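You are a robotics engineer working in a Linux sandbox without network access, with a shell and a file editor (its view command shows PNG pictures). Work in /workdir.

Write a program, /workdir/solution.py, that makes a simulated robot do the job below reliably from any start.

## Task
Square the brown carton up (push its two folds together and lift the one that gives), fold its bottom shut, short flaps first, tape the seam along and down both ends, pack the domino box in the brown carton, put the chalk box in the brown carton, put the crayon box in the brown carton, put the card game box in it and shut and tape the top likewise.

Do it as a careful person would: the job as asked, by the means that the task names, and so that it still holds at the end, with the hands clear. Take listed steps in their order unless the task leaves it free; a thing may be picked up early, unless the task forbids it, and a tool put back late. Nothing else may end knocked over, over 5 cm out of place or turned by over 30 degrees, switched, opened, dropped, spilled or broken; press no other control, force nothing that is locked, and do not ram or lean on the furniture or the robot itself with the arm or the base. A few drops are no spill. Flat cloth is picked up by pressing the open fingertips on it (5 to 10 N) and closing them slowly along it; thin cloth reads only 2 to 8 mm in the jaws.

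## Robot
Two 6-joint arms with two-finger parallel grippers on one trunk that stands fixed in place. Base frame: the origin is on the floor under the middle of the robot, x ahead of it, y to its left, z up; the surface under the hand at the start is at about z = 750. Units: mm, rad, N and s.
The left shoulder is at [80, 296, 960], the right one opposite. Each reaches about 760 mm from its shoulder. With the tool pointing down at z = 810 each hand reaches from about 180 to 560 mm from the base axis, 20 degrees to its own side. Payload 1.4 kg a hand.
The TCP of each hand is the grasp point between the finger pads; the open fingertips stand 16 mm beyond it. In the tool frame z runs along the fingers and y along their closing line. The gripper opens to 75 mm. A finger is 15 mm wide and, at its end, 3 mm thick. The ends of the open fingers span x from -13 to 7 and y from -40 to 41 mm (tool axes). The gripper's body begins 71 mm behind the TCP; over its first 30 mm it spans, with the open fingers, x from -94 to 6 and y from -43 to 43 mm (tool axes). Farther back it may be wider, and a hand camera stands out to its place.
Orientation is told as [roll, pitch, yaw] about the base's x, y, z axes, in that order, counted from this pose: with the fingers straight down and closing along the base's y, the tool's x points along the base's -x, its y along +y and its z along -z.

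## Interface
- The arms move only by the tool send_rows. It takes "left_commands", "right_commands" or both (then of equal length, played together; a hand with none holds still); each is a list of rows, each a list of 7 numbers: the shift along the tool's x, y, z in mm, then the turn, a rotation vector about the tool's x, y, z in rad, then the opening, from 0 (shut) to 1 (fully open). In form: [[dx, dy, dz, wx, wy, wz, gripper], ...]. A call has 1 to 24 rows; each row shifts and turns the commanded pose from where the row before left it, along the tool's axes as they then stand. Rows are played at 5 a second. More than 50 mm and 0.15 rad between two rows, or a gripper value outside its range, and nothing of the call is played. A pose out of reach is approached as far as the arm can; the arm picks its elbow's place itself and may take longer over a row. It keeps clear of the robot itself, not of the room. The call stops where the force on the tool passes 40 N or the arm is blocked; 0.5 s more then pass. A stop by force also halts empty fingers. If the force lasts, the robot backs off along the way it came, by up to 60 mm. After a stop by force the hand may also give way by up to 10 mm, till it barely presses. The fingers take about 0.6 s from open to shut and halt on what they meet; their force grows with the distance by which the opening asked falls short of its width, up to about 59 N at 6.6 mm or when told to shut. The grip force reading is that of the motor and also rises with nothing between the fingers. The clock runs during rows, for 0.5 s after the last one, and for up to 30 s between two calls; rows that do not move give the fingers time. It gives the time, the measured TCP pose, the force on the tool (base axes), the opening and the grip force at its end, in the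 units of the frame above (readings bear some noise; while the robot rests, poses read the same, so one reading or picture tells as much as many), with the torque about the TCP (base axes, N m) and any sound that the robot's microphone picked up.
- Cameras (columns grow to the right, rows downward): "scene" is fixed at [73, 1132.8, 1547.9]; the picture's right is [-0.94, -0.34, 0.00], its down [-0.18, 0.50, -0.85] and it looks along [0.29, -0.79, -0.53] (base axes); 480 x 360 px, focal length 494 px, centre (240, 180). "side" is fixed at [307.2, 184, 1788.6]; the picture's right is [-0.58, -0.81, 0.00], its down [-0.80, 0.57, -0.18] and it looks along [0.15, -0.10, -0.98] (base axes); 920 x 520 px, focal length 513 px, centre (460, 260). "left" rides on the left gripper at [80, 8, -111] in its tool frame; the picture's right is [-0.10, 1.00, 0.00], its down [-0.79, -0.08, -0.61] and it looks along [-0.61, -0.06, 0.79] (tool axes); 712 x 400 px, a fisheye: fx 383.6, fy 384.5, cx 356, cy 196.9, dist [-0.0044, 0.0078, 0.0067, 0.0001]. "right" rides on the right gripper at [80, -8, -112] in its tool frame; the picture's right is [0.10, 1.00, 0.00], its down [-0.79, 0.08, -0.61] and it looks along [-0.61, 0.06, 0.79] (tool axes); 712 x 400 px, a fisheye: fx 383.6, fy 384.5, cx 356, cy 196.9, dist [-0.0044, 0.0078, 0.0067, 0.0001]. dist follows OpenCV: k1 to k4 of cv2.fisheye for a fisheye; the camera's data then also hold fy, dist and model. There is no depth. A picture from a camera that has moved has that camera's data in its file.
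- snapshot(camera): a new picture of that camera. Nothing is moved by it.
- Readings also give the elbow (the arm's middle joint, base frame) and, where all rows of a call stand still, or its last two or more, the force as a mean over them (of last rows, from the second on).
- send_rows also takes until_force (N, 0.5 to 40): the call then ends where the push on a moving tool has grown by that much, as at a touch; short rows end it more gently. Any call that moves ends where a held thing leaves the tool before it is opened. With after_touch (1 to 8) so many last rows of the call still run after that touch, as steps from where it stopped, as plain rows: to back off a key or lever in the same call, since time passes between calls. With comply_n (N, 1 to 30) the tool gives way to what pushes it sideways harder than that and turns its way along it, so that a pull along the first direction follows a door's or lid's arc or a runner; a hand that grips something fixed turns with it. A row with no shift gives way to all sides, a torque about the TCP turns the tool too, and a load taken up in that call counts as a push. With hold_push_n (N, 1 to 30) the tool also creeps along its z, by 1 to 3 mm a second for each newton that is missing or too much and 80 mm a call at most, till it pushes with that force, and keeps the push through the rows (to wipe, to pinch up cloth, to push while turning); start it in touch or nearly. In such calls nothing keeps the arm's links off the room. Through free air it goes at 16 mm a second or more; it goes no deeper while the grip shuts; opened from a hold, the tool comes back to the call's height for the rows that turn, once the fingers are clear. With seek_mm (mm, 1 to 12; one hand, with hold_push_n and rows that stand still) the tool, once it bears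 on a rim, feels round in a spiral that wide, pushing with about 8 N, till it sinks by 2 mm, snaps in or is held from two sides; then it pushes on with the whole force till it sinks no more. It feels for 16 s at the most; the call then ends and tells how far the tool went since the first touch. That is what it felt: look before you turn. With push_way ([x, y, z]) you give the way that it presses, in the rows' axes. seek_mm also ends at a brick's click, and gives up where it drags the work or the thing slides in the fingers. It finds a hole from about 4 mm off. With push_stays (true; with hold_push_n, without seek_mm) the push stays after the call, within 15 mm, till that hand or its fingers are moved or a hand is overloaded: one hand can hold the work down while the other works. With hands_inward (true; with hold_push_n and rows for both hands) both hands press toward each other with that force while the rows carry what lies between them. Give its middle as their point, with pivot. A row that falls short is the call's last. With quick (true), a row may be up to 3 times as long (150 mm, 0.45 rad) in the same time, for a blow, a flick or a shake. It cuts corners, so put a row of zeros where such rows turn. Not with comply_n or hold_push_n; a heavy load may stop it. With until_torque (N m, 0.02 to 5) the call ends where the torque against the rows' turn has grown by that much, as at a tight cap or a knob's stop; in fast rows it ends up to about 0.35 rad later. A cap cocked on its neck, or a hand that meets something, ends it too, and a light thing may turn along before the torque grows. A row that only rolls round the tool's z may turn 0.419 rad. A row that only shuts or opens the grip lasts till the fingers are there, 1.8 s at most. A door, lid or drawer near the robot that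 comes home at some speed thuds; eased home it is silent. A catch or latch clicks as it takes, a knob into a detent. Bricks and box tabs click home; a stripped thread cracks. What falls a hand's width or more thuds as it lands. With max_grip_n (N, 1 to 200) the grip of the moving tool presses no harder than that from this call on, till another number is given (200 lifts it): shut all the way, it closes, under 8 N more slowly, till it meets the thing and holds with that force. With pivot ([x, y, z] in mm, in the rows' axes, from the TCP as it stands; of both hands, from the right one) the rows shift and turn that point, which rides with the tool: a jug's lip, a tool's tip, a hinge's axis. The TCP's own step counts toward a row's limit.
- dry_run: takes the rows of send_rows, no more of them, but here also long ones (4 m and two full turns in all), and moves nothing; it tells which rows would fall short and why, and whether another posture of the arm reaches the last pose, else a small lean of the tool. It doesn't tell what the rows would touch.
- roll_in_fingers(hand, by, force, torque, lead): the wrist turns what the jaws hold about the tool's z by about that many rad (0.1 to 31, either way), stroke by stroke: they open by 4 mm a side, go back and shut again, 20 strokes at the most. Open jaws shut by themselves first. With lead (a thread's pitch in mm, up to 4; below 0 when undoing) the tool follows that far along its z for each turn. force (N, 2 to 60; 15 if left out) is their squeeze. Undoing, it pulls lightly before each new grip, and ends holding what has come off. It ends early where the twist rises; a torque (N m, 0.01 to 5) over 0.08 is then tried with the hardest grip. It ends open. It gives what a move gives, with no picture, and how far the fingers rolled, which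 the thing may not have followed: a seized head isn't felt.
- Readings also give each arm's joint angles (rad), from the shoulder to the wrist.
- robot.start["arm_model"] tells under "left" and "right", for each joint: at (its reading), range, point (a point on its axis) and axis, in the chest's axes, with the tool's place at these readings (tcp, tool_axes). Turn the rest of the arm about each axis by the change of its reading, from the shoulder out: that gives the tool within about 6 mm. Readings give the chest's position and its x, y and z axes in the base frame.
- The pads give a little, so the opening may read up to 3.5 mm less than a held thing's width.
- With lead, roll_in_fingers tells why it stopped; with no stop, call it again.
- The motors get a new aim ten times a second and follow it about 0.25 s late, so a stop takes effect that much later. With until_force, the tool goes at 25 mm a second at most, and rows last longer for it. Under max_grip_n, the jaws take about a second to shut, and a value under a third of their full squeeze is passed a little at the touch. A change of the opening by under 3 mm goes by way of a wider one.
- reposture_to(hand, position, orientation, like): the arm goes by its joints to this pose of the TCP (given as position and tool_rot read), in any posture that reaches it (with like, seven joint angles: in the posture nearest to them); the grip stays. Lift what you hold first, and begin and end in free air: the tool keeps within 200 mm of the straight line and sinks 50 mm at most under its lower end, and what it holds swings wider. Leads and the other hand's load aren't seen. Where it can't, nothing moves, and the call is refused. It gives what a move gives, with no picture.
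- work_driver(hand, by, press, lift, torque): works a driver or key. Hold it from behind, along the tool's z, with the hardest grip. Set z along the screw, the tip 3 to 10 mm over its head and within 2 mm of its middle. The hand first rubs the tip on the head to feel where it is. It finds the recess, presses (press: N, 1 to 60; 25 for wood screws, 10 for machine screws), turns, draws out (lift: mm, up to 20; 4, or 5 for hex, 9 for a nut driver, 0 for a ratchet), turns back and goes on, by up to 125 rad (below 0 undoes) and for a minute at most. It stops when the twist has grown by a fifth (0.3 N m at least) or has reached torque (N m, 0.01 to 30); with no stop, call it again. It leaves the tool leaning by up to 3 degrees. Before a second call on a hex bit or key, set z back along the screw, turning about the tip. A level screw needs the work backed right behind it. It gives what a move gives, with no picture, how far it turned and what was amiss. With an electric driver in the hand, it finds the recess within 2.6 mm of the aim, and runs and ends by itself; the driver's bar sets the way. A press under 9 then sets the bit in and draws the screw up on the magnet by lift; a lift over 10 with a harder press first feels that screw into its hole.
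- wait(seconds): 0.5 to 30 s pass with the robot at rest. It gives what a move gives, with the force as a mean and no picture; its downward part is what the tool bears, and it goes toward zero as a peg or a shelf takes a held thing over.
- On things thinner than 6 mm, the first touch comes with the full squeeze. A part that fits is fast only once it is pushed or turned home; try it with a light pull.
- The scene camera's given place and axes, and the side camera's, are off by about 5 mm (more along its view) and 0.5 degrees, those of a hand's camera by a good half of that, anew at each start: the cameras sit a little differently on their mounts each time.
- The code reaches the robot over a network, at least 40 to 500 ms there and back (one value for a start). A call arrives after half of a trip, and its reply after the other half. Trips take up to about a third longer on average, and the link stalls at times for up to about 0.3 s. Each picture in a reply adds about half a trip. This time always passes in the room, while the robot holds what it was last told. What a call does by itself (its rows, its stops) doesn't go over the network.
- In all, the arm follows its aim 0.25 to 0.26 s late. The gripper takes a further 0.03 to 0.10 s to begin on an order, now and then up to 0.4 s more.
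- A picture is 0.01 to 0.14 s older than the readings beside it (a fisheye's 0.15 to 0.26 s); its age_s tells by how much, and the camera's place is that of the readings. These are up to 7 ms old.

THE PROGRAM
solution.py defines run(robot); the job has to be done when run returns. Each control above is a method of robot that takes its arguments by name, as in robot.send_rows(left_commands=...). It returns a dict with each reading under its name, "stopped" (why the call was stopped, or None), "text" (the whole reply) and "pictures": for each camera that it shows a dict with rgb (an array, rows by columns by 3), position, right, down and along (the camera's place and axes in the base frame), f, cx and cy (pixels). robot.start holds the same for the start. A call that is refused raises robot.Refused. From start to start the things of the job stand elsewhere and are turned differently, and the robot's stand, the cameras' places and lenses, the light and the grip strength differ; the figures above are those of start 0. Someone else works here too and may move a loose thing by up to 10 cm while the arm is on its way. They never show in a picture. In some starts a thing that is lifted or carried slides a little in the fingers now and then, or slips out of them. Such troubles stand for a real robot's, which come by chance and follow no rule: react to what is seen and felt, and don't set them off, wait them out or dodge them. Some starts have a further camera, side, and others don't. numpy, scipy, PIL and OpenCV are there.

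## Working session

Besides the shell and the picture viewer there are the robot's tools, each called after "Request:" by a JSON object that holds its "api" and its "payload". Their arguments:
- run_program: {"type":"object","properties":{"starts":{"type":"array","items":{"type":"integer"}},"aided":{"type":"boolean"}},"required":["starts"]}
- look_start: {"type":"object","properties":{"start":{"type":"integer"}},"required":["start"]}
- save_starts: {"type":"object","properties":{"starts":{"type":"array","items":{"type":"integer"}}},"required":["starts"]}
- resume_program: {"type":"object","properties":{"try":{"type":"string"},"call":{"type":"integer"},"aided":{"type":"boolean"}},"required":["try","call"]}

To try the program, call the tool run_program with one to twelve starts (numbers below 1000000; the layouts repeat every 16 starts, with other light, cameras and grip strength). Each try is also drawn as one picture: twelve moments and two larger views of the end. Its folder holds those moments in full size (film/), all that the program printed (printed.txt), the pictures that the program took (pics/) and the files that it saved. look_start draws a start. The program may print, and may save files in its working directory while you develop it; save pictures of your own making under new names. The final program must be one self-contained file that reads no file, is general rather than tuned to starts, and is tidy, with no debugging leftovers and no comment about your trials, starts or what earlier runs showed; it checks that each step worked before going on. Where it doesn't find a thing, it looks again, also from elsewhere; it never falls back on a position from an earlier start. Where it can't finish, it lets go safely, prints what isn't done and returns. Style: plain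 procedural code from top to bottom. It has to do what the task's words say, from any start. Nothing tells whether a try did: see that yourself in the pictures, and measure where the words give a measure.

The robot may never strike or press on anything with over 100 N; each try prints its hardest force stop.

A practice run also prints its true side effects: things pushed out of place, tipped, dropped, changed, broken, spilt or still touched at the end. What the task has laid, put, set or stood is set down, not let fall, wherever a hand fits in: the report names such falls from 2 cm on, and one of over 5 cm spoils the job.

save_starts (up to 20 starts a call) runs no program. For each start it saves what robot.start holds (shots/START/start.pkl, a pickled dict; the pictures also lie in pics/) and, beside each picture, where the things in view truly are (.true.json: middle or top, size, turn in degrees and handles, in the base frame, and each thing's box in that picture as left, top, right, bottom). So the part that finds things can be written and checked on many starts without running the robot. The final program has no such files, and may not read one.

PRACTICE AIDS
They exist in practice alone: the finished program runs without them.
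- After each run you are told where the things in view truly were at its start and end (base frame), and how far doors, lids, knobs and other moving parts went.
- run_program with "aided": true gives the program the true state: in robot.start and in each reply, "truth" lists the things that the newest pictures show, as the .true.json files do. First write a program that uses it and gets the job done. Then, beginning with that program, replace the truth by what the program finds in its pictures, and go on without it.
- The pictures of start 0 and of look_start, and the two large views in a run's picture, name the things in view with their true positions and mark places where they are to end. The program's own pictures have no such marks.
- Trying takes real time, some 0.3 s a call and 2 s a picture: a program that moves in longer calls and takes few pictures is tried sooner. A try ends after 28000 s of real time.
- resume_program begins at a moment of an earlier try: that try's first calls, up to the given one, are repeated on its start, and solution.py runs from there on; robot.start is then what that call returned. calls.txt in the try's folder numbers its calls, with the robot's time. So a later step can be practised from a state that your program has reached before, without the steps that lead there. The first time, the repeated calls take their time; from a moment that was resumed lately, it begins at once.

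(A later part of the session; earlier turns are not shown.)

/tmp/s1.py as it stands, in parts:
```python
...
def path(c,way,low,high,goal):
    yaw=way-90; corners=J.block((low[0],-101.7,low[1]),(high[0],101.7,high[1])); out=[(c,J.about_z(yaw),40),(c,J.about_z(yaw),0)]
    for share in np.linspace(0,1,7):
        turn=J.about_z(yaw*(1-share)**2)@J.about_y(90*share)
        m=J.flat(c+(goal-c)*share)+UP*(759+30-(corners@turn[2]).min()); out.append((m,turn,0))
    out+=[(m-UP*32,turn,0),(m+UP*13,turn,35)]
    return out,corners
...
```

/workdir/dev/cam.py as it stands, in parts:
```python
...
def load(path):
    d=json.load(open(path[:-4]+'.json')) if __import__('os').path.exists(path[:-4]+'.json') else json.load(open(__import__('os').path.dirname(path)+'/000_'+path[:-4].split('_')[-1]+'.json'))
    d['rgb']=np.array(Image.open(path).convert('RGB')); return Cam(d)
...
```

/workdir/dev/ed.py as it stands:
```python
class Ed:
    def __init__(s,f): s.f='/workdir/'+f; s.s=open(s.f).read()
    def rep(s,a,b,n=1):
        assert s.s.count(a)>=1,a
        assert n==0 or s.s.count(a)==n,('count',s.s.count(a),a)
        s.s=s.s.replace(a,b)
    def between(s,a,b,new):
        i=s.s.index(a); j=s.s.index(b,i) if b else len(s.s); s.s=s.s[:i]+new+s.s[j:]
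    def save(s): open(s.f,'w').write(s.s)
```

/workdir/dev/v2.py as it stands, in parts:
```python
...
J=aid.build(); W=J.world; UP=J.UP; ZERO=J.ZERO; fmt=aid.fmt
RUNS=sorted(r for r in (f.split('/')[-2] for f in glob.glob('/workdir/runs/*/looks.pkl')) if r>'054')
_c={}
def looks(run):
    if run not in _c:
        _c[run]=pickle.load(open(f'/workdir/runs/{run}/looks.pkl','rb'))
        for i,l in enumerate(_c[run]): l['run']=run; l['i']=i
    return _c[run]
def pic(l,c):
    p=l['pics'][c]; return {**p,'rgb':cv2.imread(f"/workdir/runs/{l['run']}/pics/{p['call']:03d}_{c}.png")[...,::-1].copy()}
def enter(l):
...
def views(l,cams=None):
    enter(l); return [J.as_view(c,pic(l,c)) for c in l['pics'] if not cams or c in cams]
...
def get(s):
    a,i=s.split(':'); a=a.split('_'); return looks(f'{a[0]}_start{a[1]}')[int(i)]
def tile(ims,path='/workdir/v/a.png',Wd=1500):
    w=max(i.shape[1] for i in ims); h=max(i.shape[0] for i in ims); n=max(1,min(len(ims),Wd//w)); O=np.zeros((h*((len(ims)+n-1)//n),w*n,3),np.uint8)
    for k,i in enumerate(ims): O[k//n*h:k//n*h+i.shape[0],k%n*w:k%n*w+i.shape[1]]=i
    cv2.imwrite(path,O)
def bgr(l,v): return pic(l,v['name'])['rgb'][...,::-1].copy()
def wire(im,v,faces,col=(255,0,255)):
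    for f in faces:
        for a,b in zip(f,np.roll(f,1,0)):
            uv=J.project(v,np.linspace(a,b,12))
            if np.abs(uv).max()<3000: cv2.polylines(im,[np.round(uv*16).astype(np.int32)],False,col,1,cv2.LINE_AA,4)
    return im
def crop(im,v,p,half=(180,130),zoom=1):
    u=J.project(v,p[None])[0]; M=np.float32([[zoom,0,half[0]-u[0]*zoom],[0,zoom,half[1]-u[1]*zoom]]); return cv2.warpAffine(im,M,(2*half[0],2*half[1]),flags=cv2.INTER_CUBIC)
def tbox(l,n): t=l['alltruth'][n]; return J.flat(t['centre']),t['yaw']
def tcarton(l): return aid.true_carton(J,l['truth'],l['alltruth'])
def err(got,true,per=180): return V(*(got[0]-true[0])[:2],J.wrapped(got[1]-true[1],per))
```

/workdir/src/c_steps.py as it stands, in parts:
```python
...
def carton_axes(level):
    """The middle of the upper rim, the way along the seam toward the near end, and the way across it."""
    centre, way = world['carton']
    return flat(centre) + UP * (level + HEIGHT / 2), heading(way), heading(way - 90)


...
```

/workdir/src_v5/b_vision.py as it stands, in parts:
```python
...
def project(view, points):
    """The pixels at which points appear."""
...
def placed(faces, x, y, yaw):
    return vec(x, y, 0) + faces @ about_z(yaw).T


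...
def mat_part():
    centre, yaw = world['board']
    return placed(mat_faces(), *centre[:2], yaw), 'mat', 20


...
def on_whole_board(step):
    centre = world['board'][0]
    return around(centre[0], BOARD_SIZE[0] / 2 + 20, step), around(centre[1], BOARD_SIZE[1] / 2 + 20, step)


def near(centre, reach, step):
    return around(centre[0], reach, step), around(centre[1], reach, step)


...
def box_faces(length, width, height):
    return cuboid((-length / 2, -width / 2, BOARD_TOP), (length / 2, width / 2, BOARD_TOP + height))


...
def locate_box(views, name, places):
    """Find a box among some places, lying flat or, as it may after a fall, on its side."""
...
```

```bash
cd /workdir; sed -n 481,975p src/c_steps.py
```

```text
    centre, goal, yaw = centre + UP * rise, world['spot'] + vec(rise, 0, 0), way - 90
    corners = block((low[0], -LENGTH / 2, low[1] - rise), (high[0], LENGTH / 2, high[1] - rise))

    def clamps(middle, turn, force=0., out=0.):
        return {hand: clamp_aim(hand, middle, turn, force, out) for hand in HANDS}

    while abs(yaw) > 4 and margin('right', clamps(centre, about_z(yaw), out=38)['right']) < 0.08:
        yaw *= 0.8
    turn = about_z(yaw)
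    swing(**hover_both(clamps(centre, turn, out=38), 50))
    move_both([clamps(centre, turn, out=20)])
    move_both([clamps(centre, turn, 1.), clamps(centre, turn, CLAMP_FORCE)], step=6, rest=1)
    stations = []
    for share in np.linspace(0, 1, 11):
        turn = about_z(yaw * (1 - share) ** 2) @ about_y(90 * share)
        middle = flat(centre + (goal - centre) * share) + UP * (BOARD_TOP + 26 - (corners @ turn[2]).min())
        stations.append(clamps(middle, turn, CLAMP_FORCE))
    move_both(stations, step=22, rest=1)
    middle = middle - UP * 28
    move_both([clamps(middle, turn, CLAMP_FORCE), clamps(middle, turn, 1.)], step=6, rest=1)
    move_both([hover_both(clamps(middle, turn, out=15), 8), hover_both(clamps(middle, turn, out=35), 45)], step=12)
    world['carton'] = world['spot'], 90.
    world['bulk'] = world['spot'] + vec(high[1] + low[1], 0, 0) / 2, 0, (high[1] - low[1], LENGTH), BOARD_TOP + high[0] - low[0]
    withdraw(*HANDS)


def stand_bottom_up():
    for _ in range(3):
        centre, yaw, angle = world['tube']
        attempt(tip_over, centre + UP * (BOARD_TOP + 2) + about_z(yaw) @ corner_offset(angle) / 2, yaw + 90, (-121, -72), (121, 72))
        see_carton(BOTTOM_UP_Z, LYING)
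        if world['posture'] == BOTTOM_UP_Z:
            return
        square_up()
    raise Trouble('the carton does not stand')


def turn_crosswise(level):
    """Push at two opposite corners until the short walls face the arms again."""
    centre, start = world['carton']

    def corners(share, out=0., up=0.):
        way = start + (90 - start) * share
        middle = centre + (world['spot'] - centre) * share + UP * (level + up)
        return {hand: fingertip(middle + SIDE[hand] * (heading(way) * (LENGTH / 2 + 1 + out) + heading(way - 90) * 48 * np.sign(start - 90)),
                                pointing_in(hand)) for hand in HANDS}

    swing(**corners(0, 45, 60))
    move_both([corners(0, 25)])
    move_both([corners(share) for share in np.linspace(0, 1, 7)], step=10, rest=1)
    move_both([corners(1, 20), corners(1, 35, 60)], step=20)
    world['carton'] = world['spot'], 90.
    world['bulk'] = *world['carton'], (LENGTH, WIDTH), level + 53
    withdraw(*HANDS)


def turn_upright():
    repeat(turn_crosswise, BOTTOM_UP_Z, lambda: abs(world['carton'][1] - 90) / 12, 'the carton does not turn')
    for _ in range(5):
        centre, way = world['carton']
        if world['posture'] == BOTTOM_UP_Z:
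            attempt(tip_over, centre + UP * BOTTOM_UP_Z, way, (-73, -121), (73, 53))
            see_carton(ON_SIDE, BOTTOM_UP_Z)
        else:
            attempt(tip_over, centre - heading(way - 90) * 22 + UP * (BOARD_TOP + 73), way, (-99, -73), (75, 73))
            see_carton(UPRIGHT_Z, ON_SIDE)
        if world['posture'] == UPRIGHT_Z:
            return
    raise Trouble('the carton does not stand upright')


# ---------------------------------------------------------------- flaps

def carton_axes(level):
    """The middle of the upper rim, the way along the seam toward the near end, and the way across it."""
    centre, way = world['carton']
    return flat(centre) + UP * (level + HEIGHT / 2), heading(way), heading(way - 90)


def on_flap(hinge, inward, angle, tool, force=0., off=0.):
    """Shut fingers on the outside of a flap that is folded in by an angle."""
    c, s = cos(radians(angle)), sin(radians(angle))
    normal = UP * s - inward * c
    return fingertip(hinge + (UP * c + inward * s) * 55 + normal * (2 + off), tool, 0., -normal * force,
                     np.interp(angle, [30, 80], [-10, 4]))


def fold_short_flaps(level):
    """Fold both in against each other and hold them well past level, so that they stay down."""
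    rim, along, _ = carton_axes(level)
    pointing = {'left': heading(180 + max(90., bearing(along))), 'right': heading(min(90., bearing(along)))}

    def press(angle, force=0., off=0.):
        lean = np.interp(angle, [0, 45, 90, 125], [55, 45, 33, 28])
        return {hand: on_flap(rim + along * SIDE[hand] * LENGTH / 2, -along * SIDE[hand], angle,
                              leaning(pointing[hand], lean), force, off) for hand in HANDS}

    swing(**{hand: hover(hand, aim, 45) for hand, aim in press(0, off=45).items()})
    move_both([press(0, off=30)])
    move_both([press(0, off=5), press(20, 2), press(45, 4)], step=12, rest=1)
    move_both([press(70, 5), press(90, 5), press(110, 5), press(125, 4), press(136, 4)], step=12, rest=1)
    dwell(CREASE_TIME)
    move_both([press(110), press(90), press(70), press(45, off=5), press(20, off=40)], step=18)
    world['flaps'][level] = [0., 87., 0., 87.]
    withdraw(*HANDS)


def turn_for_taping(level):
    """Take the carton by a standing long flap and swing it round so that the gun can run along its seam."""
    def grip(centre, way, up, opening):
        point = flat(centre) + UP * (level + HEIGHT / 2 + 48 + up) + heading(way - 90) * WIDTH / 2 + heading(way) * 30
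        return point, leaning(-heading(way), 45), opening, ZERO

    centre, way = world['carton']
    goal = world['spot']
    swing(left=grip(centre, way, 75, 0.8))
    move(step=20, rest=1, left=[grip(centre, way, 0, 0.8)])
    set_jaws('left', 0., 200)
    move(step=15, turn=0.1, rest=2, left=[grip(centre + (goal - centre) * k, way + (TAPING_HEADING - way) * k, 3 * (k < 1), 0.)
                                          for k in np.linspace(0, 1, 9)])
    set_jaws('left', 0.6)
    move(left=[grip(goal, TAPING_HEADING, 75, 0.6)])
    world['carton'] = goal, TAPING_HEADING
    world['bulk'] = *world['carton'], (LENGTH, WIDTH), level + 121
    withdraw('left')


def fold_long_flaps(level):
    """Fold both shut and hold them a while; they spring back about halfway."""
    rim, _, across = carton_axes(level)
    pointing = {'left': heading(265), 'right': across}

    def press(angle, force=0., off=0.):
        lean = np.interp(angle, [0, 90], [54, 50])
        return {hand: on_flap(rim + UP * 3.5 + across * SIDE[hand] * WIDTH / 2, -across * SIDE[hand], angle,
                              leaning(pointing[hand], lean), force, off) for hand in HANDS}

    swing(**{hand: hover(hand, aim, 50) for hand, aim in press(0, off=50).items()})
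    move_both([press(0, off=30)])
    for angle, force in ((5, 2), (20, 6), (35, 8), (50, 9), (65, 10), (80, 10), (92, 11)):
        move_both([press(angle, force)], step=10, rest=1)
    dwell(CREASE_TIME)
    move_both([press(70, 2), press(50, off=5), press(35, off=25)], step=15)
    world['flaps'][level] = [53., 88., 53., 88.]
    world['bulk'] = *world['carton'], (LENGTH, WIDTH), rim[2] + 50
    withdraw(*HANDS)


def repeat(step, level, miss, complaint):
    """Do a step on the standing carton until it is seen to miss its goal by little enough, 1 being the usual bound."""
    for bound in (1., 1.3, 1.7):
        attempt(step, level)
        see_carton(level)
        if miss() < bound:
            return
    raise Trouble(complaint)


def fold_flaps(level):
    repeat(fold_short_flaps, level, lambda: (90 - min(world['flaps'][level][1::2])) / 18, 'the short flaps do not stay folded')
    repeat(turn_for_taping, level, lambda: max(abs(world['carton'][1] - TAPING_HEADING) / 6,
                                               np.linalg.norm(world['carton'][0] - world['spot']) / 18), 'the carton does not turn')
    repeat(fold_long_flaps, level, lambda: (55 - min(world['flaps'][level][::2])) / 17, 'the long flaps do not stay folded')


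# ---------------------------------------------------------------- tape gun

def gun_grip(second):
    """The hand's place in the gun's axes: camera toward the handle's end, or, for taping, toward the roller."""
    if second:
        return GUN_HANDLE, axes(vec(sin(radians(15)), 0, -cos(radians(15))), vec(1, 0, 0))
    return GUN_HANDLE - vec(10, 0, 0), axes(vec(sin(radians(12)), 0, -cos(radians(12))), vec(-1, 0, 0))


def gun_aim(roller, gun, second=True, opening=0., force=ZERO):
    place, tool = gun_grip(second)
    return roller + gun @ place, gun @ tool, opening, force


def lying_gun_aim(hub, yaw, second, opening=0.):
    return gun_aim(flat(hub) + UP * GUN_LYING_Z - about_z(yaw) @ GUN_HUB, about_z(yaw), second, opening)


def roller_position():
    position, tool = pose('right')
    place, grip = gun_grip(True)
    return position - tool @ grip.T @ place


def holds_gun():
    return 15 < jaw_width('right') < 30


def bear_gun(second):
    place, tool = gun_grip(second)
    arms['load']['right'] = 3.7, tool.T @ (vec(-115, 55, 0) - place), tool.T @ -place
    arms['held']['right'] = (GUN_OUTLINE - place) @ tool


def gun_stays(slack):
    expected = world['gun'][0]
    return see_gun() and np.linalg.norm(world['gun'][0] - expected) < slack


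def grip_gun(second):
    """Look at the lying gun from above, grip its handle and lift it a little."""
    for _ in range(4):
        approach('right', lying_gun_aim(*world['gun'], False, 1.), 120)
        if gun_stays(30):
            aim = lying_gun_aim(*world['gun'], second, 0.75)
            swing(right=backed(aim, 90))
            move(right=[backed(aim, 45)])
            offset = flat(settle('right', backed(aim, 45)))
            if handle_stays():
                move(step=15, rest=2, right=[shifted(aim, offset - UP * 2)])
                set_jaws('right', 0., 200)
                if holds_gun():
                    world['gun home'] = world['gun home'] or world['gun']
                    bear_gun(second)
                    move(step=15, rest=1, right=[shifted(lying_gun_aim(*world['gun'], second), UP * 45)])
                    return
                set_jaws('right', 0.75)
            move(right=[backed(aim, 90)])
        lift_away('right')
        withdraw('right')
        find_gun()
    raise Trouble('the tape gun could not be gripped')


def lay_gun(hub, yaw, second):
    aim = lying_gun_aim(hub, yaw, second)
    move(step=20, turn=0.1, right=[shifted(aim, UP * 45)])
    move(step=8, rest=1, right=[shifted(aim, flat(settle('right', shifted(aim, UP * 45))))])
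    arms['load']['right'], arms['held']['right'] = None, []
    set_jaws('right', 0.)
    set_jaws('right', 0.75)
    move(right=[backed(arms['aim']['right'], 100)])
    world['gun'] = hub, yaw


def regrip_place():
    """A free place near the gun where it lies so turned that the hand can take it either way round."""
    hub, yaw = world['gun']
    taken = box_areas() + work_areas()
    choices = []
    for shift in outline(ZERO, 0, (200, 100), 20.):
        for turned in range(int(yaw), int(yaw) + 100, 5):
            if on_board((hub + shift)[None]) > 42 and min(
                    margin('right', lying_gun_aim(hub + shift, turned, second)) for second in (False, True)) > 0.2:
                points = np.vstack([outline(*area, 25.) for area in gun_areas(hub + shift, turned)])
                room = min(gap(points, area) for area in taken)
                choices.append((np.linalg.norm(shift) / 10 + (turned - yaw) / 3 - 2 * min(room, 25), tuple(hub + shift), turned))
    if not choices:
        raise Trouble('there is no place to turn the tape gun')
    _, place, turned = min(choices)
    return vec(*place), turned


def take_gun():
    """Take the gun as it is held for taping, after turning it on the board if the hand cannot get round it."""
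    for _ in range(3):
        if margin('right', lying_gun_aim(*world['gun'], True)) > 0.05:
            grip_gun(True)
            move(step=25, right=[shifted(arms['aim']['right'], UP * 90)])
            return
        grip_gun(False)
        lay_gun(*regrip_place(), False)
    raise Trouble('the tape gun could not be taken for taping')


def put_gun_down():
    swing(right=shifted(lying_gun_aim(*world['gun'], True), UP * 110))
    lay_gun(*world['gun'], True)
    lift_away('right')
    withdraw('right')


def carry_gun_home():
    grip_gun(False)
    lay_gun(*world['gun home'], False)
    lift_away('right')
    withdraw('right')


def put_gun_back():
    hub, yaw = world['gun home']
    for _ in range(3):
        attempt(carry_gun_home)
        find_gun()
        if np.linalg.norm(world['gun'][0] - hub) < 25 and abs(wrapped(world['gun'][1] - yaw)) < 15:
            return
    raise Trouble('the tape gun does not lie in its place')


# ---------------------------------------------------------------- taping

def seam_aim(level, spot, height, pitch, push=0., press=0., offset=ZERO):
    """The roller at a spot along the seam and a height over it, pushing along the seam and pressing down."""
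    rim, along, _ = carton_axes(level)
    c, s = cos(radians(pitch)), sin(radians(pitch))
    nose, back = -along * c - UP * s, UP * c - along * s
    return gun_aim(rim + along * spot + UP * (5.3 + height) + offset, np.column_stack([nose, back, np.cross(nose, back)]),
                   force=along * push - UP * press)


def astride_seam(level, up=0., force=ZERO):
    rim, along, _ = carton_axes(level)
    return fingertip(rim + along * 70 + UP * (5.2 + up), leaning(-along, 38), 0.9, force, 7.)


def beside_seam(level, up=0., force=ZERO):
    rim, along, across = carton_axes(level)
    return fingertip(rim + across * 53 + UP * (5.2 + up), leaning(about_z(-45) @ -along, 47) @ about_z(-50), 0., force, 7.)


def run_tape(level):
    """Roll one strip up the far end, along the seam and down the near end, and cut it."""
    ready = seam_aim(level, -150, 75, 80)
    move(rest=1, right=[ready])
    error = roller_error(look())
    rim, along, across = carton_axes(level)
    lane, lead = -error, ZERO

    def roll(step, *stations, **hold):
        nonlocal lead
        move(step=step, rest=1, right=[seam_aim(level, *station, offset=lane + lead) for station in stations], **hold)
        lead = across * np.clip((lead - 0.7 * (roller_position() - rim - lane)) @ across, -15, 15)

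    firm, against = [astride_seam(level, 0, -UP * 17)], [astride_seam(level, 0, -UP * 18 - along * 4)]
    swing(left=astride_seam(level, 75))
    move(step=10, rest=1, left=[astride_seam(level, 30)] + firm)
    roll(25, (-145, -52, 80))
    roll(10, (-122, -52, 80))
    roll(8, (-116, -52, 80, 6), left=against)
    lane = lane + along * np.clip((roller_position() - rim - lane) @ along + 115, -12, 12)
    roll(6, (-116, -25, 80, 6, -1))
    roll(6, (-116, 0, 80, 6, -1))
    roll(8, (-118, 4, 80, 1), (-120, 42, 78), left=firm)
    roll(8, (-106, 42, 76, 1))
    landing = -104 + max(0., -96 - (roller_position() - rim - lane) @ along)
    roll(6, (landing, 18, 76, 1))
    roll(6, (landing + 5, 12.5, 76, 1, 7))
    roll(6, (-68, 12.5, 76, 2, 7))
    firm, against = [beside_seam(level, 0, -UP * 15)], [beside_seam(level, 0, -UP * 18 + along * 4)]
    move(step=15, left=[astride_seam(level, 22)])
    move(step=15, rest=1, left=[beside_seam(level, 25)] + firm)
    for spot, pitch in ((-35, 66), (-5, 57), (20, 51), (45, 47), (70, 45), (92, 44)):
        roll(8, (spot, 12.5, pitch, 2, 7))
    roll(8, (98, 18, 44), (130, 24, 44), (130, -8, 42))
    roll(6, (116, -8, 38, -7), left=against)
    roll(6, (116, -30, 38, -7, 1))
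    roll(6, (116, -52, 38, -7, 1))
    roll(6, (116, -52, 52, -3))
    roll(10, (142, -50, 52), left=firm)
    roll(20, (135, 50, 52))
    move(step=20, left=[beside_seam(level, 20), backed(beside_seam(level, 20), 90)])
    move(right=[seam_aim(level, 0, 75, 60), ready])
    withdraw('left')


def apply_tape(level):
    take_gun()
    swing(right=seam_aim(level, -160, 75, 80))
    run_tape(level)
    put_gun_down()


def is_taped(level):
    """Whether tape is seen along the seam and down both ends; the right hand goes to look at the far end."""
    world['flaps'][level] = [90.] * 4
    views = see_carton(level)
    rim, along, across = carton_axes(level)
    swing(right=within_reach('right', (rim - along * 190 - across * 120 + UP * 85, box_tool(bearing(-across) + 45), 1., ZERO)))
    views += look(('right',))
    withdraw('right')
    lanes = [rim + across * aside for aside in (-8, 0, 8)]
    stretches = [[lane + along * spot + UP * 5 for lane in lanes for spot in range(-90, 91, 15)]]
    stretches += [[lane + along * end * (LENGTH / 2 + 1) - UP * depth for lane in lanes for depth in (8, 14, 20)] for end in (1, -1)]
    world['debug'] = [colour_share(views, 'tape', np.array(points)) for points in stretches]
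    return min(colour_share(views, 'tape', np.array(points)) for points in stretches) > 0.5


def tape_seam(level):
    for _ in range(3):
        attempt(apply_tape, level)
        if is_taped(level):
            return
        world['flaps'][level] = [53., 88., 53., 88.]
        see_carton(level)
        find_gun()
    raise Trouble('the tape does not lie as it should')


# ---------------------------------------------------------------- packing

def slot_aims(hand, slot, floor):
    """The way of a held box from above the open carton down to its slot, as deep as the hand's camera clears the flaps."""
    rim, along, across = carton_axes(UPRIGHT_Z)
    way = bearing(-across)

    def at(share, z, aside):
        tool = box_tool(way, 0, -12 * share * slot / 58)
        return within_reach(hand, (flat(rim) + along * slot * share - across * aside + UP * z, tool, 0., ZERO))

    underside = arms['held'][hand][::2]
    centred = -underside[:, 0].mean()
    low = max(BOARD_TOP + 62, BOARD_TOP + 6 + floor - (underside @ at(1, 820, 40)[1][2]).min())
    return [at(0.2, z, centred) for z in (1012, 975, 935)] + [at(0.2, 888, 40), at(0.3, 852, 40), at(1, 846, 39), at(1, low, 39)]


def put_in_carton(name):
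    slot = PACKING[name][0]
    floor = 2 + sum(world['sizes'][other][2] for other in BOXES if other not in world['boxes'] and PACKING[other][0] == slot)
    hand, _ = pick_box(name, True)
    lift_away(hand)
    make_way(hand, world['carton'][0])
    aims = slot_aims(hand, slot, floor)
    swing(**{hand: aims[0]})
    offset = flat(settle(hand, aims[0]))
    move(step=15, **{hand: [shifted(aim, offset) for aim in aims[1:4]]})
    offset = flat(settle(hand, aims[3]))
    move(step=10, rest=1, **{hand: [shifted(aim, offset) for aim in aims[4:]]})
    offset = flat(settle(hand, aims[-1], 4.))
    opening = (world['sizes'][name][1] + 10) / 75
    arms['held'][hand] = []
    set_jaws(hand, opening)
    move(step=20, **{hand: [(*shifted(aim, offset)[:2], opening, ZERO) for aim in aims[-2::-1]]})


def is_packed(name):
    """Whether a box is seen in the carton, by the camera of the hand that is nearer."""
    rim, _, across = carton_axes(UPRIGHT_Z)
    hand = min(HANDS, key=lambda hand: np.linalg.norm(arms['aim'][hand][0] - rim))
    make_way(hand, rim)
    swing(**{hand: within_reach(hand, (flat(rim) - across * 20 + UP * 1012, box_tool(bearing(-across)), 1., ZERO))})
    views = look((hand, 'side'))
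    withdraw(hand)
    inside = outline(*world['carton'], (LENGTH - 20, WIDTH - 20), 8.) + UP * (BOARD_TOP + 35)
    world['debug'] = colour_share(views, name, inside)
    return colour_share(views, name, inside) > 0.04


def pack_box(name):
    for _ in range(4):
        attempt(put_in_carton, name)
        packed = is_packed(name)
        see_carton(UPRIGHT_Z)
        if packed:
            del world['boxes'][name]
            return
        find_box(name)
    raise Trouble(f'the {name} does not get into the carton')


# ---------------------------------------------------------------- the job

def prepare():
    survey()
    board = world['board'][0]
    world['spot'] = vec(max(405., board[0] - 95), min(15., board[1] + 85), 0)


def begin(robot):
    world.update({'board': None, 'spot': vec(405, 0, 0), 'boxes': {}, 'sizes': dict(BOXES), 'gun home': None,
                  'tube': None, 'carton': None, 'bulk': NOTHING, 'shape': NO_SHAPE,
                  'flaps': {BOTTOM_UP_Z: [0.] * 4, UPRIGHT_Z: [0.] * 4}, 'faults': {camera: np.zeros(12) for camera in CAMERAS}})
    arms.update(robot=robot, reply=robot.start, cameras=list(robot.start['pictures']), astray=set(), sent={}, aim={}, source={},
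                load={hand: None for hand in HANDS}, held={hand: [] for hand in HANDS})
    for hand in HANDS:
        accept_pose(hand, min(1., jaw_width(hand) / 75))


JOB = [('find the things', prepare),
       ('square the carton up', square_up),
       ('stand it bottom up', stand_bottom_up),
       ('fold the bottom shut', partial(fold_flaps, BOTTOM_UP_Z)),
       ('tape the bottom', partial(tape_seam, BOTTOM_UP_Z)),
       ('turn the carton upright', turn_upright),
       *[(f'pack the {name}', partial(pack_box, name)) for name in BOXES],
       ('fold the top shut', partial(fold_flaps, UPRIGHT_Z)),
       ('tape the top', partial(tape_seam, UPRIGHT_Z)),
       ('put the tape gun back', put_gun_back)]


def run(robot):
    begin(robot)
    for number, (_, step) in enumerate(JOB):
        try:
            step()
        except (Trouble, robot.Refused) as trouble:
            with suppress(Trouble, robot.Refused):
                back_off()
            print(f'Gave up ({trouble}). Not done:', '; '.join(words for words, _ in JOB[number:]))
            return
    print('All steps are done.')
```

```bash
cd /workdir; ls runs/054_start38/pics | grep png | tr '\n' ' ' | head -c 900; echo; sed -n 18,32p runs/054_start38/calls.txt | cut -c1-120; python3 - <<'E'
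import pickle
L=pickle.load(open('/workdir/runs/054_start38/looks.pkl','rb'))
for i,l in enumerate(L[:9]): print(i,l['tag'],l['n'],{c:p['call'] for c,p in l['pics'].items()})
E
```

```text
000_left.png 000_right.png 000_scene.png 000_side.png 003_left.png 004_right.png 008_left.png 009_right.png 011_scene.png 012_side.png 015_left.png 016_right.png 020_left.png 021_right.png 028_left.png 029_scene.png 030_side.png 035_left.png 036_scene.png 037_side.png 050_left.png 051_right.png 052_scene.png 053_side.png 058_left.png 059_scene.png 060_side.png 064_left.png 065_scene.png 066_side.png 080_left.png 081_right.png 082_scene.png 083_side.png 088_right.png 089_scene.png 090_side.png 094_right.png 095_scene.png 096_side.png 114_left.png 115_right.png 116_scene.png 117_side.png 121_left.png 122_right.png 124_scene.png 125_side.png 135_left.png 136_right.png 137_scene.png 138_side.png 142_left.png 143_right.png 145_scene.png 146_side.png 159_left.png 160_right.png 161_scene.png 162_side.png 177_left.png 178_right.png 179_scene.png 180_side.png 190_left.png 191_right.png 192_scene.
18 16.8 s snapshot
19 16.9 s snapshot
20 27.5 s send_rows
21 30.6 s send_rows
22 31.6 s send_rows
23 32.6 s wait
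24 32.7 s snapshot
25 32.8 s snapshot
26 33.0 s snapshot
27 34.2 s send_rows
28 35.0 s send_rows
29 35.8 s send_rows
30 36.9 s wait
31 36.9 s snapshot
32 37.1 s snapshot
0 lookouts<survey<prepare<run 4 {'left': 3, 'right': 4}
1 lookouts<survey<prepare<run 8 {'left': 7, 'right': 8}
2 survey<prepare<run 11 {'scene': 10, 'side': 11}
3 lookouts<survey<prepare<run 15 {'left': 14, 'right': 15}
4 lookouts<survey<prepare<run 19 {'left': 18, 'right': 19}
5 see_box<box_stays<grip_box<pick_box 26 {'left': 24, 'scene': 25, 'side': 26}
6 see_box<box_stays<grip_box<pick_box 33 {'left': 31, 'scene': 32, 'side': 33}
7 find_box<clear_areas<place_flat_carton<square_up 47 {'left': 44, 'right': 45, 'scene': 46, 'side': 47}
8 see_box<box_stays<grip_box<pick_box 53 {'left': 51, 'scene': 52, 'side': 53}
```

```bash
cd /workdir; python3 - <<'E'
import sys; sys.path.insert(0,'dev')
from ed import Ed
e=Ed('dev/v2.py')
e.rep("""        for i,l in enumerate(_c[run]): l['run']=run; l['i']=i
""","""        files=sorted((f for f in glob.glob(f'/workdir/runs/{run}/pics/*.png') if not f.split('/')[-1].startswith('000_')),key=lambda f:int(f.split('/')[-1].split('_')[0]))
        for i,l in enumerate(_c[run]):
            l['run']=run; l['i']=i
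            for c,p in l['pics'].items():
                p['file']=files.pop(0) if files else None
                assert p['file'] is None or p['file'].endswith(c+'.png'),(run,i,c,p['file'])
""")
e.rep("""cv2.imread(f"/workdir/runs/{l['run']}/pics/{p['call']:03d}_{c}.png")""","cv2.imread(p['file'])")
e.save()
E
cat > /tmp/q.py <<'E'
import sys; sys.path.insert(0,'/workdir/dev')
from v2 import *
for r in RUNS: L=looks(r); print(r,len(L),sum(p['file'] is None for l in L for p in l['pics'].values()))
ims=[]
for s in ('054_38:5','054_38:6','054_33:15','054_32:14'):
    l=get(s); vs=views(l); 
    name=[n for n in J.BOXES if n in open(f"/workdir/runs/{l['run']}/vis.txt").read().split('\n'+str(l['i'])+' ')[1].split('\n')[0]][0]
    ok=J.locate_box(vs,name,J.near(W['boxes'][name][0],110,12)); t=tbox(l,name)
    print(s,name,ok,err(W['boxes'][name],t),W.get('debug'),[v['name'] for v in vs])
    for v in vs:
        im=bgr(l,v); wire(im,v,J.placed(J.box_faces(*J.BOXES[name]),*t[0][:2],t[1]),(0,255,255)); wire(im,v,J.placed(J.box_faces(*J.BOXES[name]),*W['boxes'][name][0][:2],W['boxes'][name][1]))
        wire(im,v,J.mat_part()[0],(255,255,0))
        ims.append(crop(im,v,t[0]+UP*780,(240,150),1.5 if v['name'] in J.HANDS else 4))
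    if len(vs)<3: ims.append(ims[-1]*0)
tile(ims)
E
python3 /tmp/q.py
```

```text
054_start32 61 0
054_start33 52 0
054_start34 57 0
054_start36 54 0
054_start38 52 0
054_start39 18 0
054_start41 61 0
054_start42 60 0
054_start43 47 0
054_start47 35 0
054_38:5 chalk box True [ 2.2 -8.4 -0.7] (np.float64(0.9931640625), [np.float64(0.863013698630137), np.float64(0.26461538461538464)]) ['left', 'scene', 'side']
054_38:6 chalk box True [-1.7 -8.   0.4] (np.float64(1.0050048828125), [np.float64(0.8484848484848485), np.float64(0.1678787878787879)]) ['left', 'scene', 'side']
054_33:15 chalk box True [-3.6 -8.8  2.2] (np.float64(1.5), [np.float64(0.6907216494845361), np.float64(0.44382978723404254)]) ['left', 'right', 'scene', 'side']
054_32:14 card game box True [ 6.  -4.5  0.4] (np.float64(0.72265625), [np.float64(0.8181818181818182), np.float64(0.07607843137254902)]) ['left', 'scene', 'side']
```

View /workdir/v/a.png

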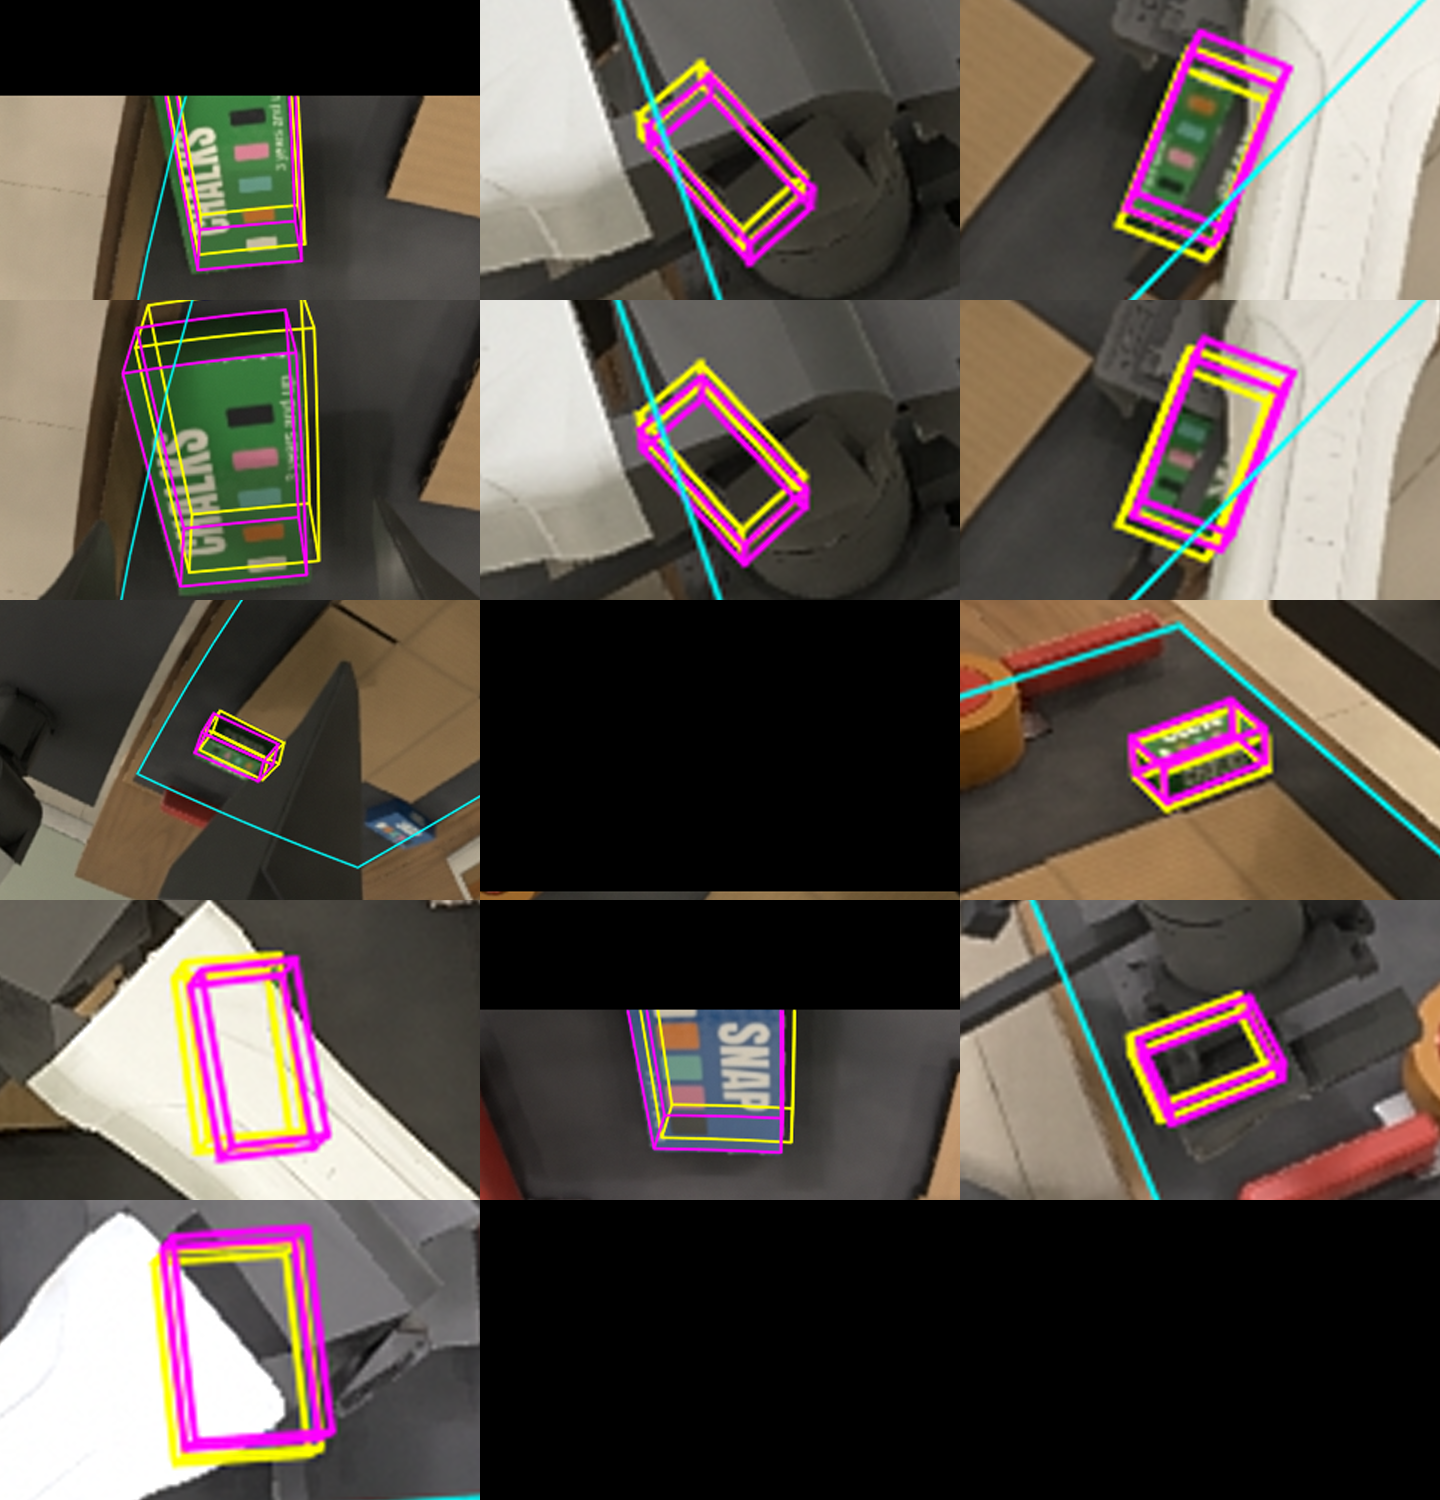

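```bash
cd /workdir; grep -E "^(6|7|8) " runs/054_start32/vis.txt | cut -c1-200; grep -h roller runs/054_*/vis.txt | cut -c1-160; cat > /tmp/q.py <<'E'
import sys; sys.path.insert(0,'/workdir/dev')
from v2 import *
ims=[]
l=get('054_32:7'); vs=views(l); name='chalk box'
ok=J.locate_box(vs,name,J.on_whole_board(14)); t=tbox(l,name); print(ok,t,W.get('debug'))
for v in vs:
    im=bgr(l,v); im=(im*(0.6+0.4*v['clear'][...,None])).astype(np.uint8); wire(im,v,J.placed(J.box_faces(*J.BOXES[name]),*t[0][:2],t[1]),(0,255,255))
    ims.append(cv2.resize(im,(712,400)))
tile(ims)
E
python3 /tmp/q.py
```

```text
6 c32 ok chalk box see_box e 5.5 -3.5 -0.0  ((0.93),[(0.88),(0.24)]) cpu0
7 c46 FAIL chalk box find_box e 0.0 0.0 0.0  None cpu1
8 c52 ok crayon box see_box e 2.6 0.7 -0.4  ((1.37),[(0.84),(0.17)]) cpu2
36 c329 ok roller -3.4 -5.0 -1.4 e -1.6 -4.9 4.4 (([1.5,-0.8,1.,-1.5]),(0.60)) cpu1
27 c255 ok roller -2.1 -2.4 1.8 e -3.5 -3.1 4.8 (([-1.8,-0.4,0.3,-0.8]),(0.57)) cpu1
27 c256 ok roller -3.6 -2.3 -1.0 e 2.0 -5.6 0.4 (([0.8,-2.2,0.9,-0.9]),(0.66)) cpu1
24 c226 FAIL roller -5.7 -8.2 -2.4 e 6.3 -7.2 -1.1 (([2.5,-1.4,3.1,-2.]),(0.58)) cpu1
27 c261 FAIL roller -6.3 -10.9 -1.0 e -3.5 -10.2 5.1 (([1.8,-0.5,0.2,-3.6]),(0.74)) cpu1
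28 c251 ok roller -3.2 -3.1 -3.4 e -2.3 -5.2 -0.7 (([3.3,-1.9,1.8,-0.7]),(0.59)) cpu1
55 c536 ok roller -3.9 -5.2 -3.0 e -1.5 -6.6 -0.3 (([3.1,-1.2,1.2,-1.5]),(0.41)) cpu1
27 c257 ok roller -3.3 -4.1 2.1 e -4.7 -4.1 2.8 (([-2.1,-0.6,1.3,-1.2]),(0.56)) cpu1
54 c546 ok roller -1.8 -2.9 0.1 e -2.6 -1.6 4.1 (([-0.,-0.2,0.7,-0.8]),(0.51)) cpu1
21 c201 ok roller -2.0 -2.2 0.1 e -0.8 -0.2 4.9 (([-0.1,-0.7,0.3,-0.7]),(0.50)) cpu1
22 c214 ok roller -2.3 -5.7 -3.4 e -1.1 -1.6 1.7 (([3.7,0.1,1.3,-1.4]),(0.57)) cpu1
False (array([311., 314.,   0.]), -89.0) None
```

View /workdir/v/a.png

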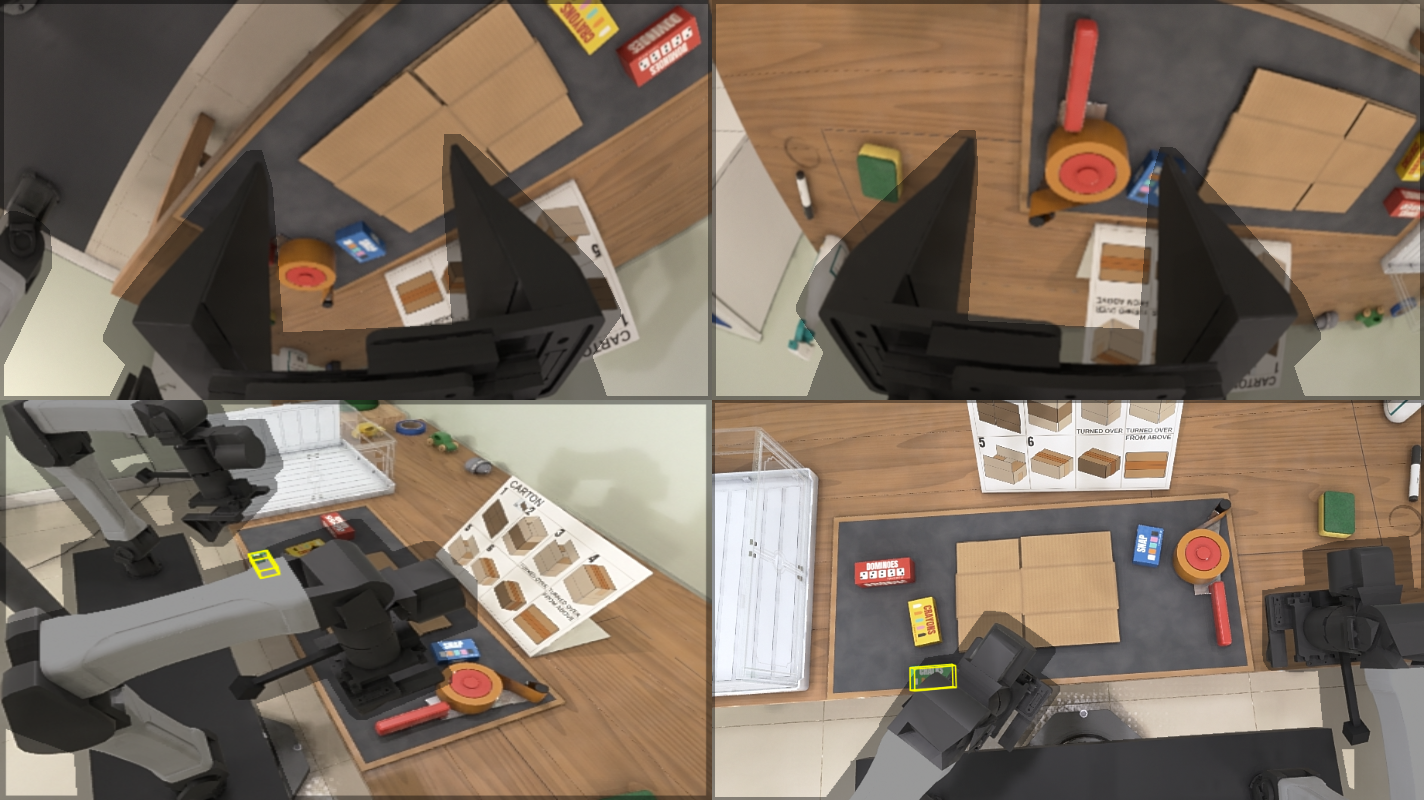

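```bash
cd /workdir; grep -H is_taped runs/054_*/vis.txt | cut -c11-120;  grep -H is_packed runs/054_*/vis.txt | cut -c11-120 | awk '{printf "%s %s %s %s; ", $1,$3,$5,$6}'; cat > /tmp/q.py <<'E'
import sys; sys.path.insert(0,'/workdir/dev')
from v2 import *
ims=[]
for s in ('054_38:28','054_38:29'):
  l=get(s); vs=views(l); print(l['tag'],W['carton'],tcarton(l))
  for v in vs:
    im=bgr(l,v); rim,al,ac=J.carton_axes(J.BOTTOM_UP_Z)
    lanes=[rim+ac*a for a in(-8,0,8)]
    P=np.array([ln+al*sp+UP*5 for ln in lanes for sp in range(-90,91,15)]+[ln+al*e*(J.LENGTH/2+1)-UP*d for ln in lanes for d in(8,14,20) for e in(1,-1)])
    z=1.5 if v['name'] in J.HANDS else 3.5
    c=crop(im,v,rim,(250,200),z); u0=J.project(v,rim[None])[0]
    for u in J.project(v,P): cv2.circle(c,tuple(np.int32((u-u0)*z+(250,200))),1,(255,0,255),-1)
    ims.append(c)
tile(ims)
E
python3 /tmp/q.py
```

```text
tart32/vis.txt:29 c272 ok is_taped False [(0.17),(0.0),(0.0)] cpu0
tart32/vis.txt:38 c378 ok is_taped True [(1.0),(1.0),(1.0)] cpu1
tart33/vis.txt:29 c304 ok is_taped True [(1.0),(1.0),(1.0)] cpu0
tart34/vis.txt:29 c305 ok is_taped True [(1.0),(1.0),(1.0)] cpu1
tart36/vis.txt:26 c274 ok is_taped True [(1.0),(1.0),(1.0)] cpu0
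tart38/vis.txt:29 c310 FAIL is_taped False [(0.35),(0.66),(1.0)] cpu0
tart41/vis.txt:21 c195 ok is_taped False [(0.10),(0.0),(0.0)] cpu0
tart41/vis.txt:30 c300 ok is_taped True [(1.0),(1.0),(1.0)] cpu1
tart41/vis.txt:57 c585 ok is_taped True [(1.0),(1.0),(1.0)] cpu1
tart42/vis.txt:29 c305 ok is_taped True [(1.0),(1.0),(1.0)] cpu1
tart42/vis.txt:56 c596 ok is_taped True [(1.0),(1.0),(1.0)] cpu1
tart43/vis.txt:23 c249 ok is_taped True [(1.0),(1.0),(1.0)] cpu0
tart47/vis.txt:24 c265 ok is_taped True [(1.0),(1.0),(1.0)] cpu0
tart32/vis.txt:44 ok True 0.07; tart32/vis.txt:48 ok True 0.05; tart32/vis.txt:52 FAIL False 0.02; tart32/vis.txt:56 FAIL False 0.04; tart33/vis.txt:35 ok True 0.07; tart33/vis.txt:39 FAIL False 0.04; tart33/vis.txt:43 ok True 0.05; tart33/vis.txt:47 FAIL False 0.02; tart34/vis.txt:35 ok True 0.08; tart34/vis.txt:39 ok True 0.08; tart34/vis.txt:43 ok True 0.09; tart34/vis.txt:47 ok False 0.00; tart34/vis.txt:52 ok True 0.04; tart36/vis.txt:32 ok True 0.08; tart36/vis.txt:36 ok True 0.06; tart36/vis.txt:40 ok False 0.00; tart36/vis.txt:45 FAIL False 0.04; tart36/vis.txt:49 FAIL False 0.03; tart38/vis.txt:35 ok True 0.08; tart38/vis.txt:39 ok True 0.05; tart38/vis.txt:43 FAIL False 0.03; tart38/vis.txt:47 FAIL False 0.00; tart41/vis.txt:36 ok True 0.08; tart41/vis.txt:40 FAIL False 0.03; tart41/vis.txt:44 ok True 0.08; tart41/vis.txt:48 ok True 0.07; tart42/vis.txt:35 ok True 0.07; tart42/vis.txt:39 FAIL False 0.04; tart42/vis.txt:43 ok True 0.05; tart42/vis.txt:47 ok True 0.05; tart43/vis.txt:29 ok True 0.09; tart43/vis.txt:33 ok True 0.05; tart43/vis.txt:37 FAIL False 0.02; tart43/vis.txt:42 FAIL False 0.00; tart47/vis.txt:30 ok True 0.08; tart47/vis.txt:32 ok False 0.00; see_carton<is_taped<tape_seam<run (array([399.4,  16.9,   0. ]), np.float64(151.7960851905334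)) (880.0, [np.float64(399.9301197300154), np.float64(12.836698039841075), 152.3159885600363, 88.0, 90.1, 90.0, 90.3, 90.0])
is_taped<tape_seam<run (array([401.9,  12.3,   0. ]), np.float64(152.3149104320491)) (880.0, [np.float64(399.9148578326227), np.float64(12.767957985419692), 152.2795925095006, 88.0, 90.1, 90.0, 90.3, 90.0])
```

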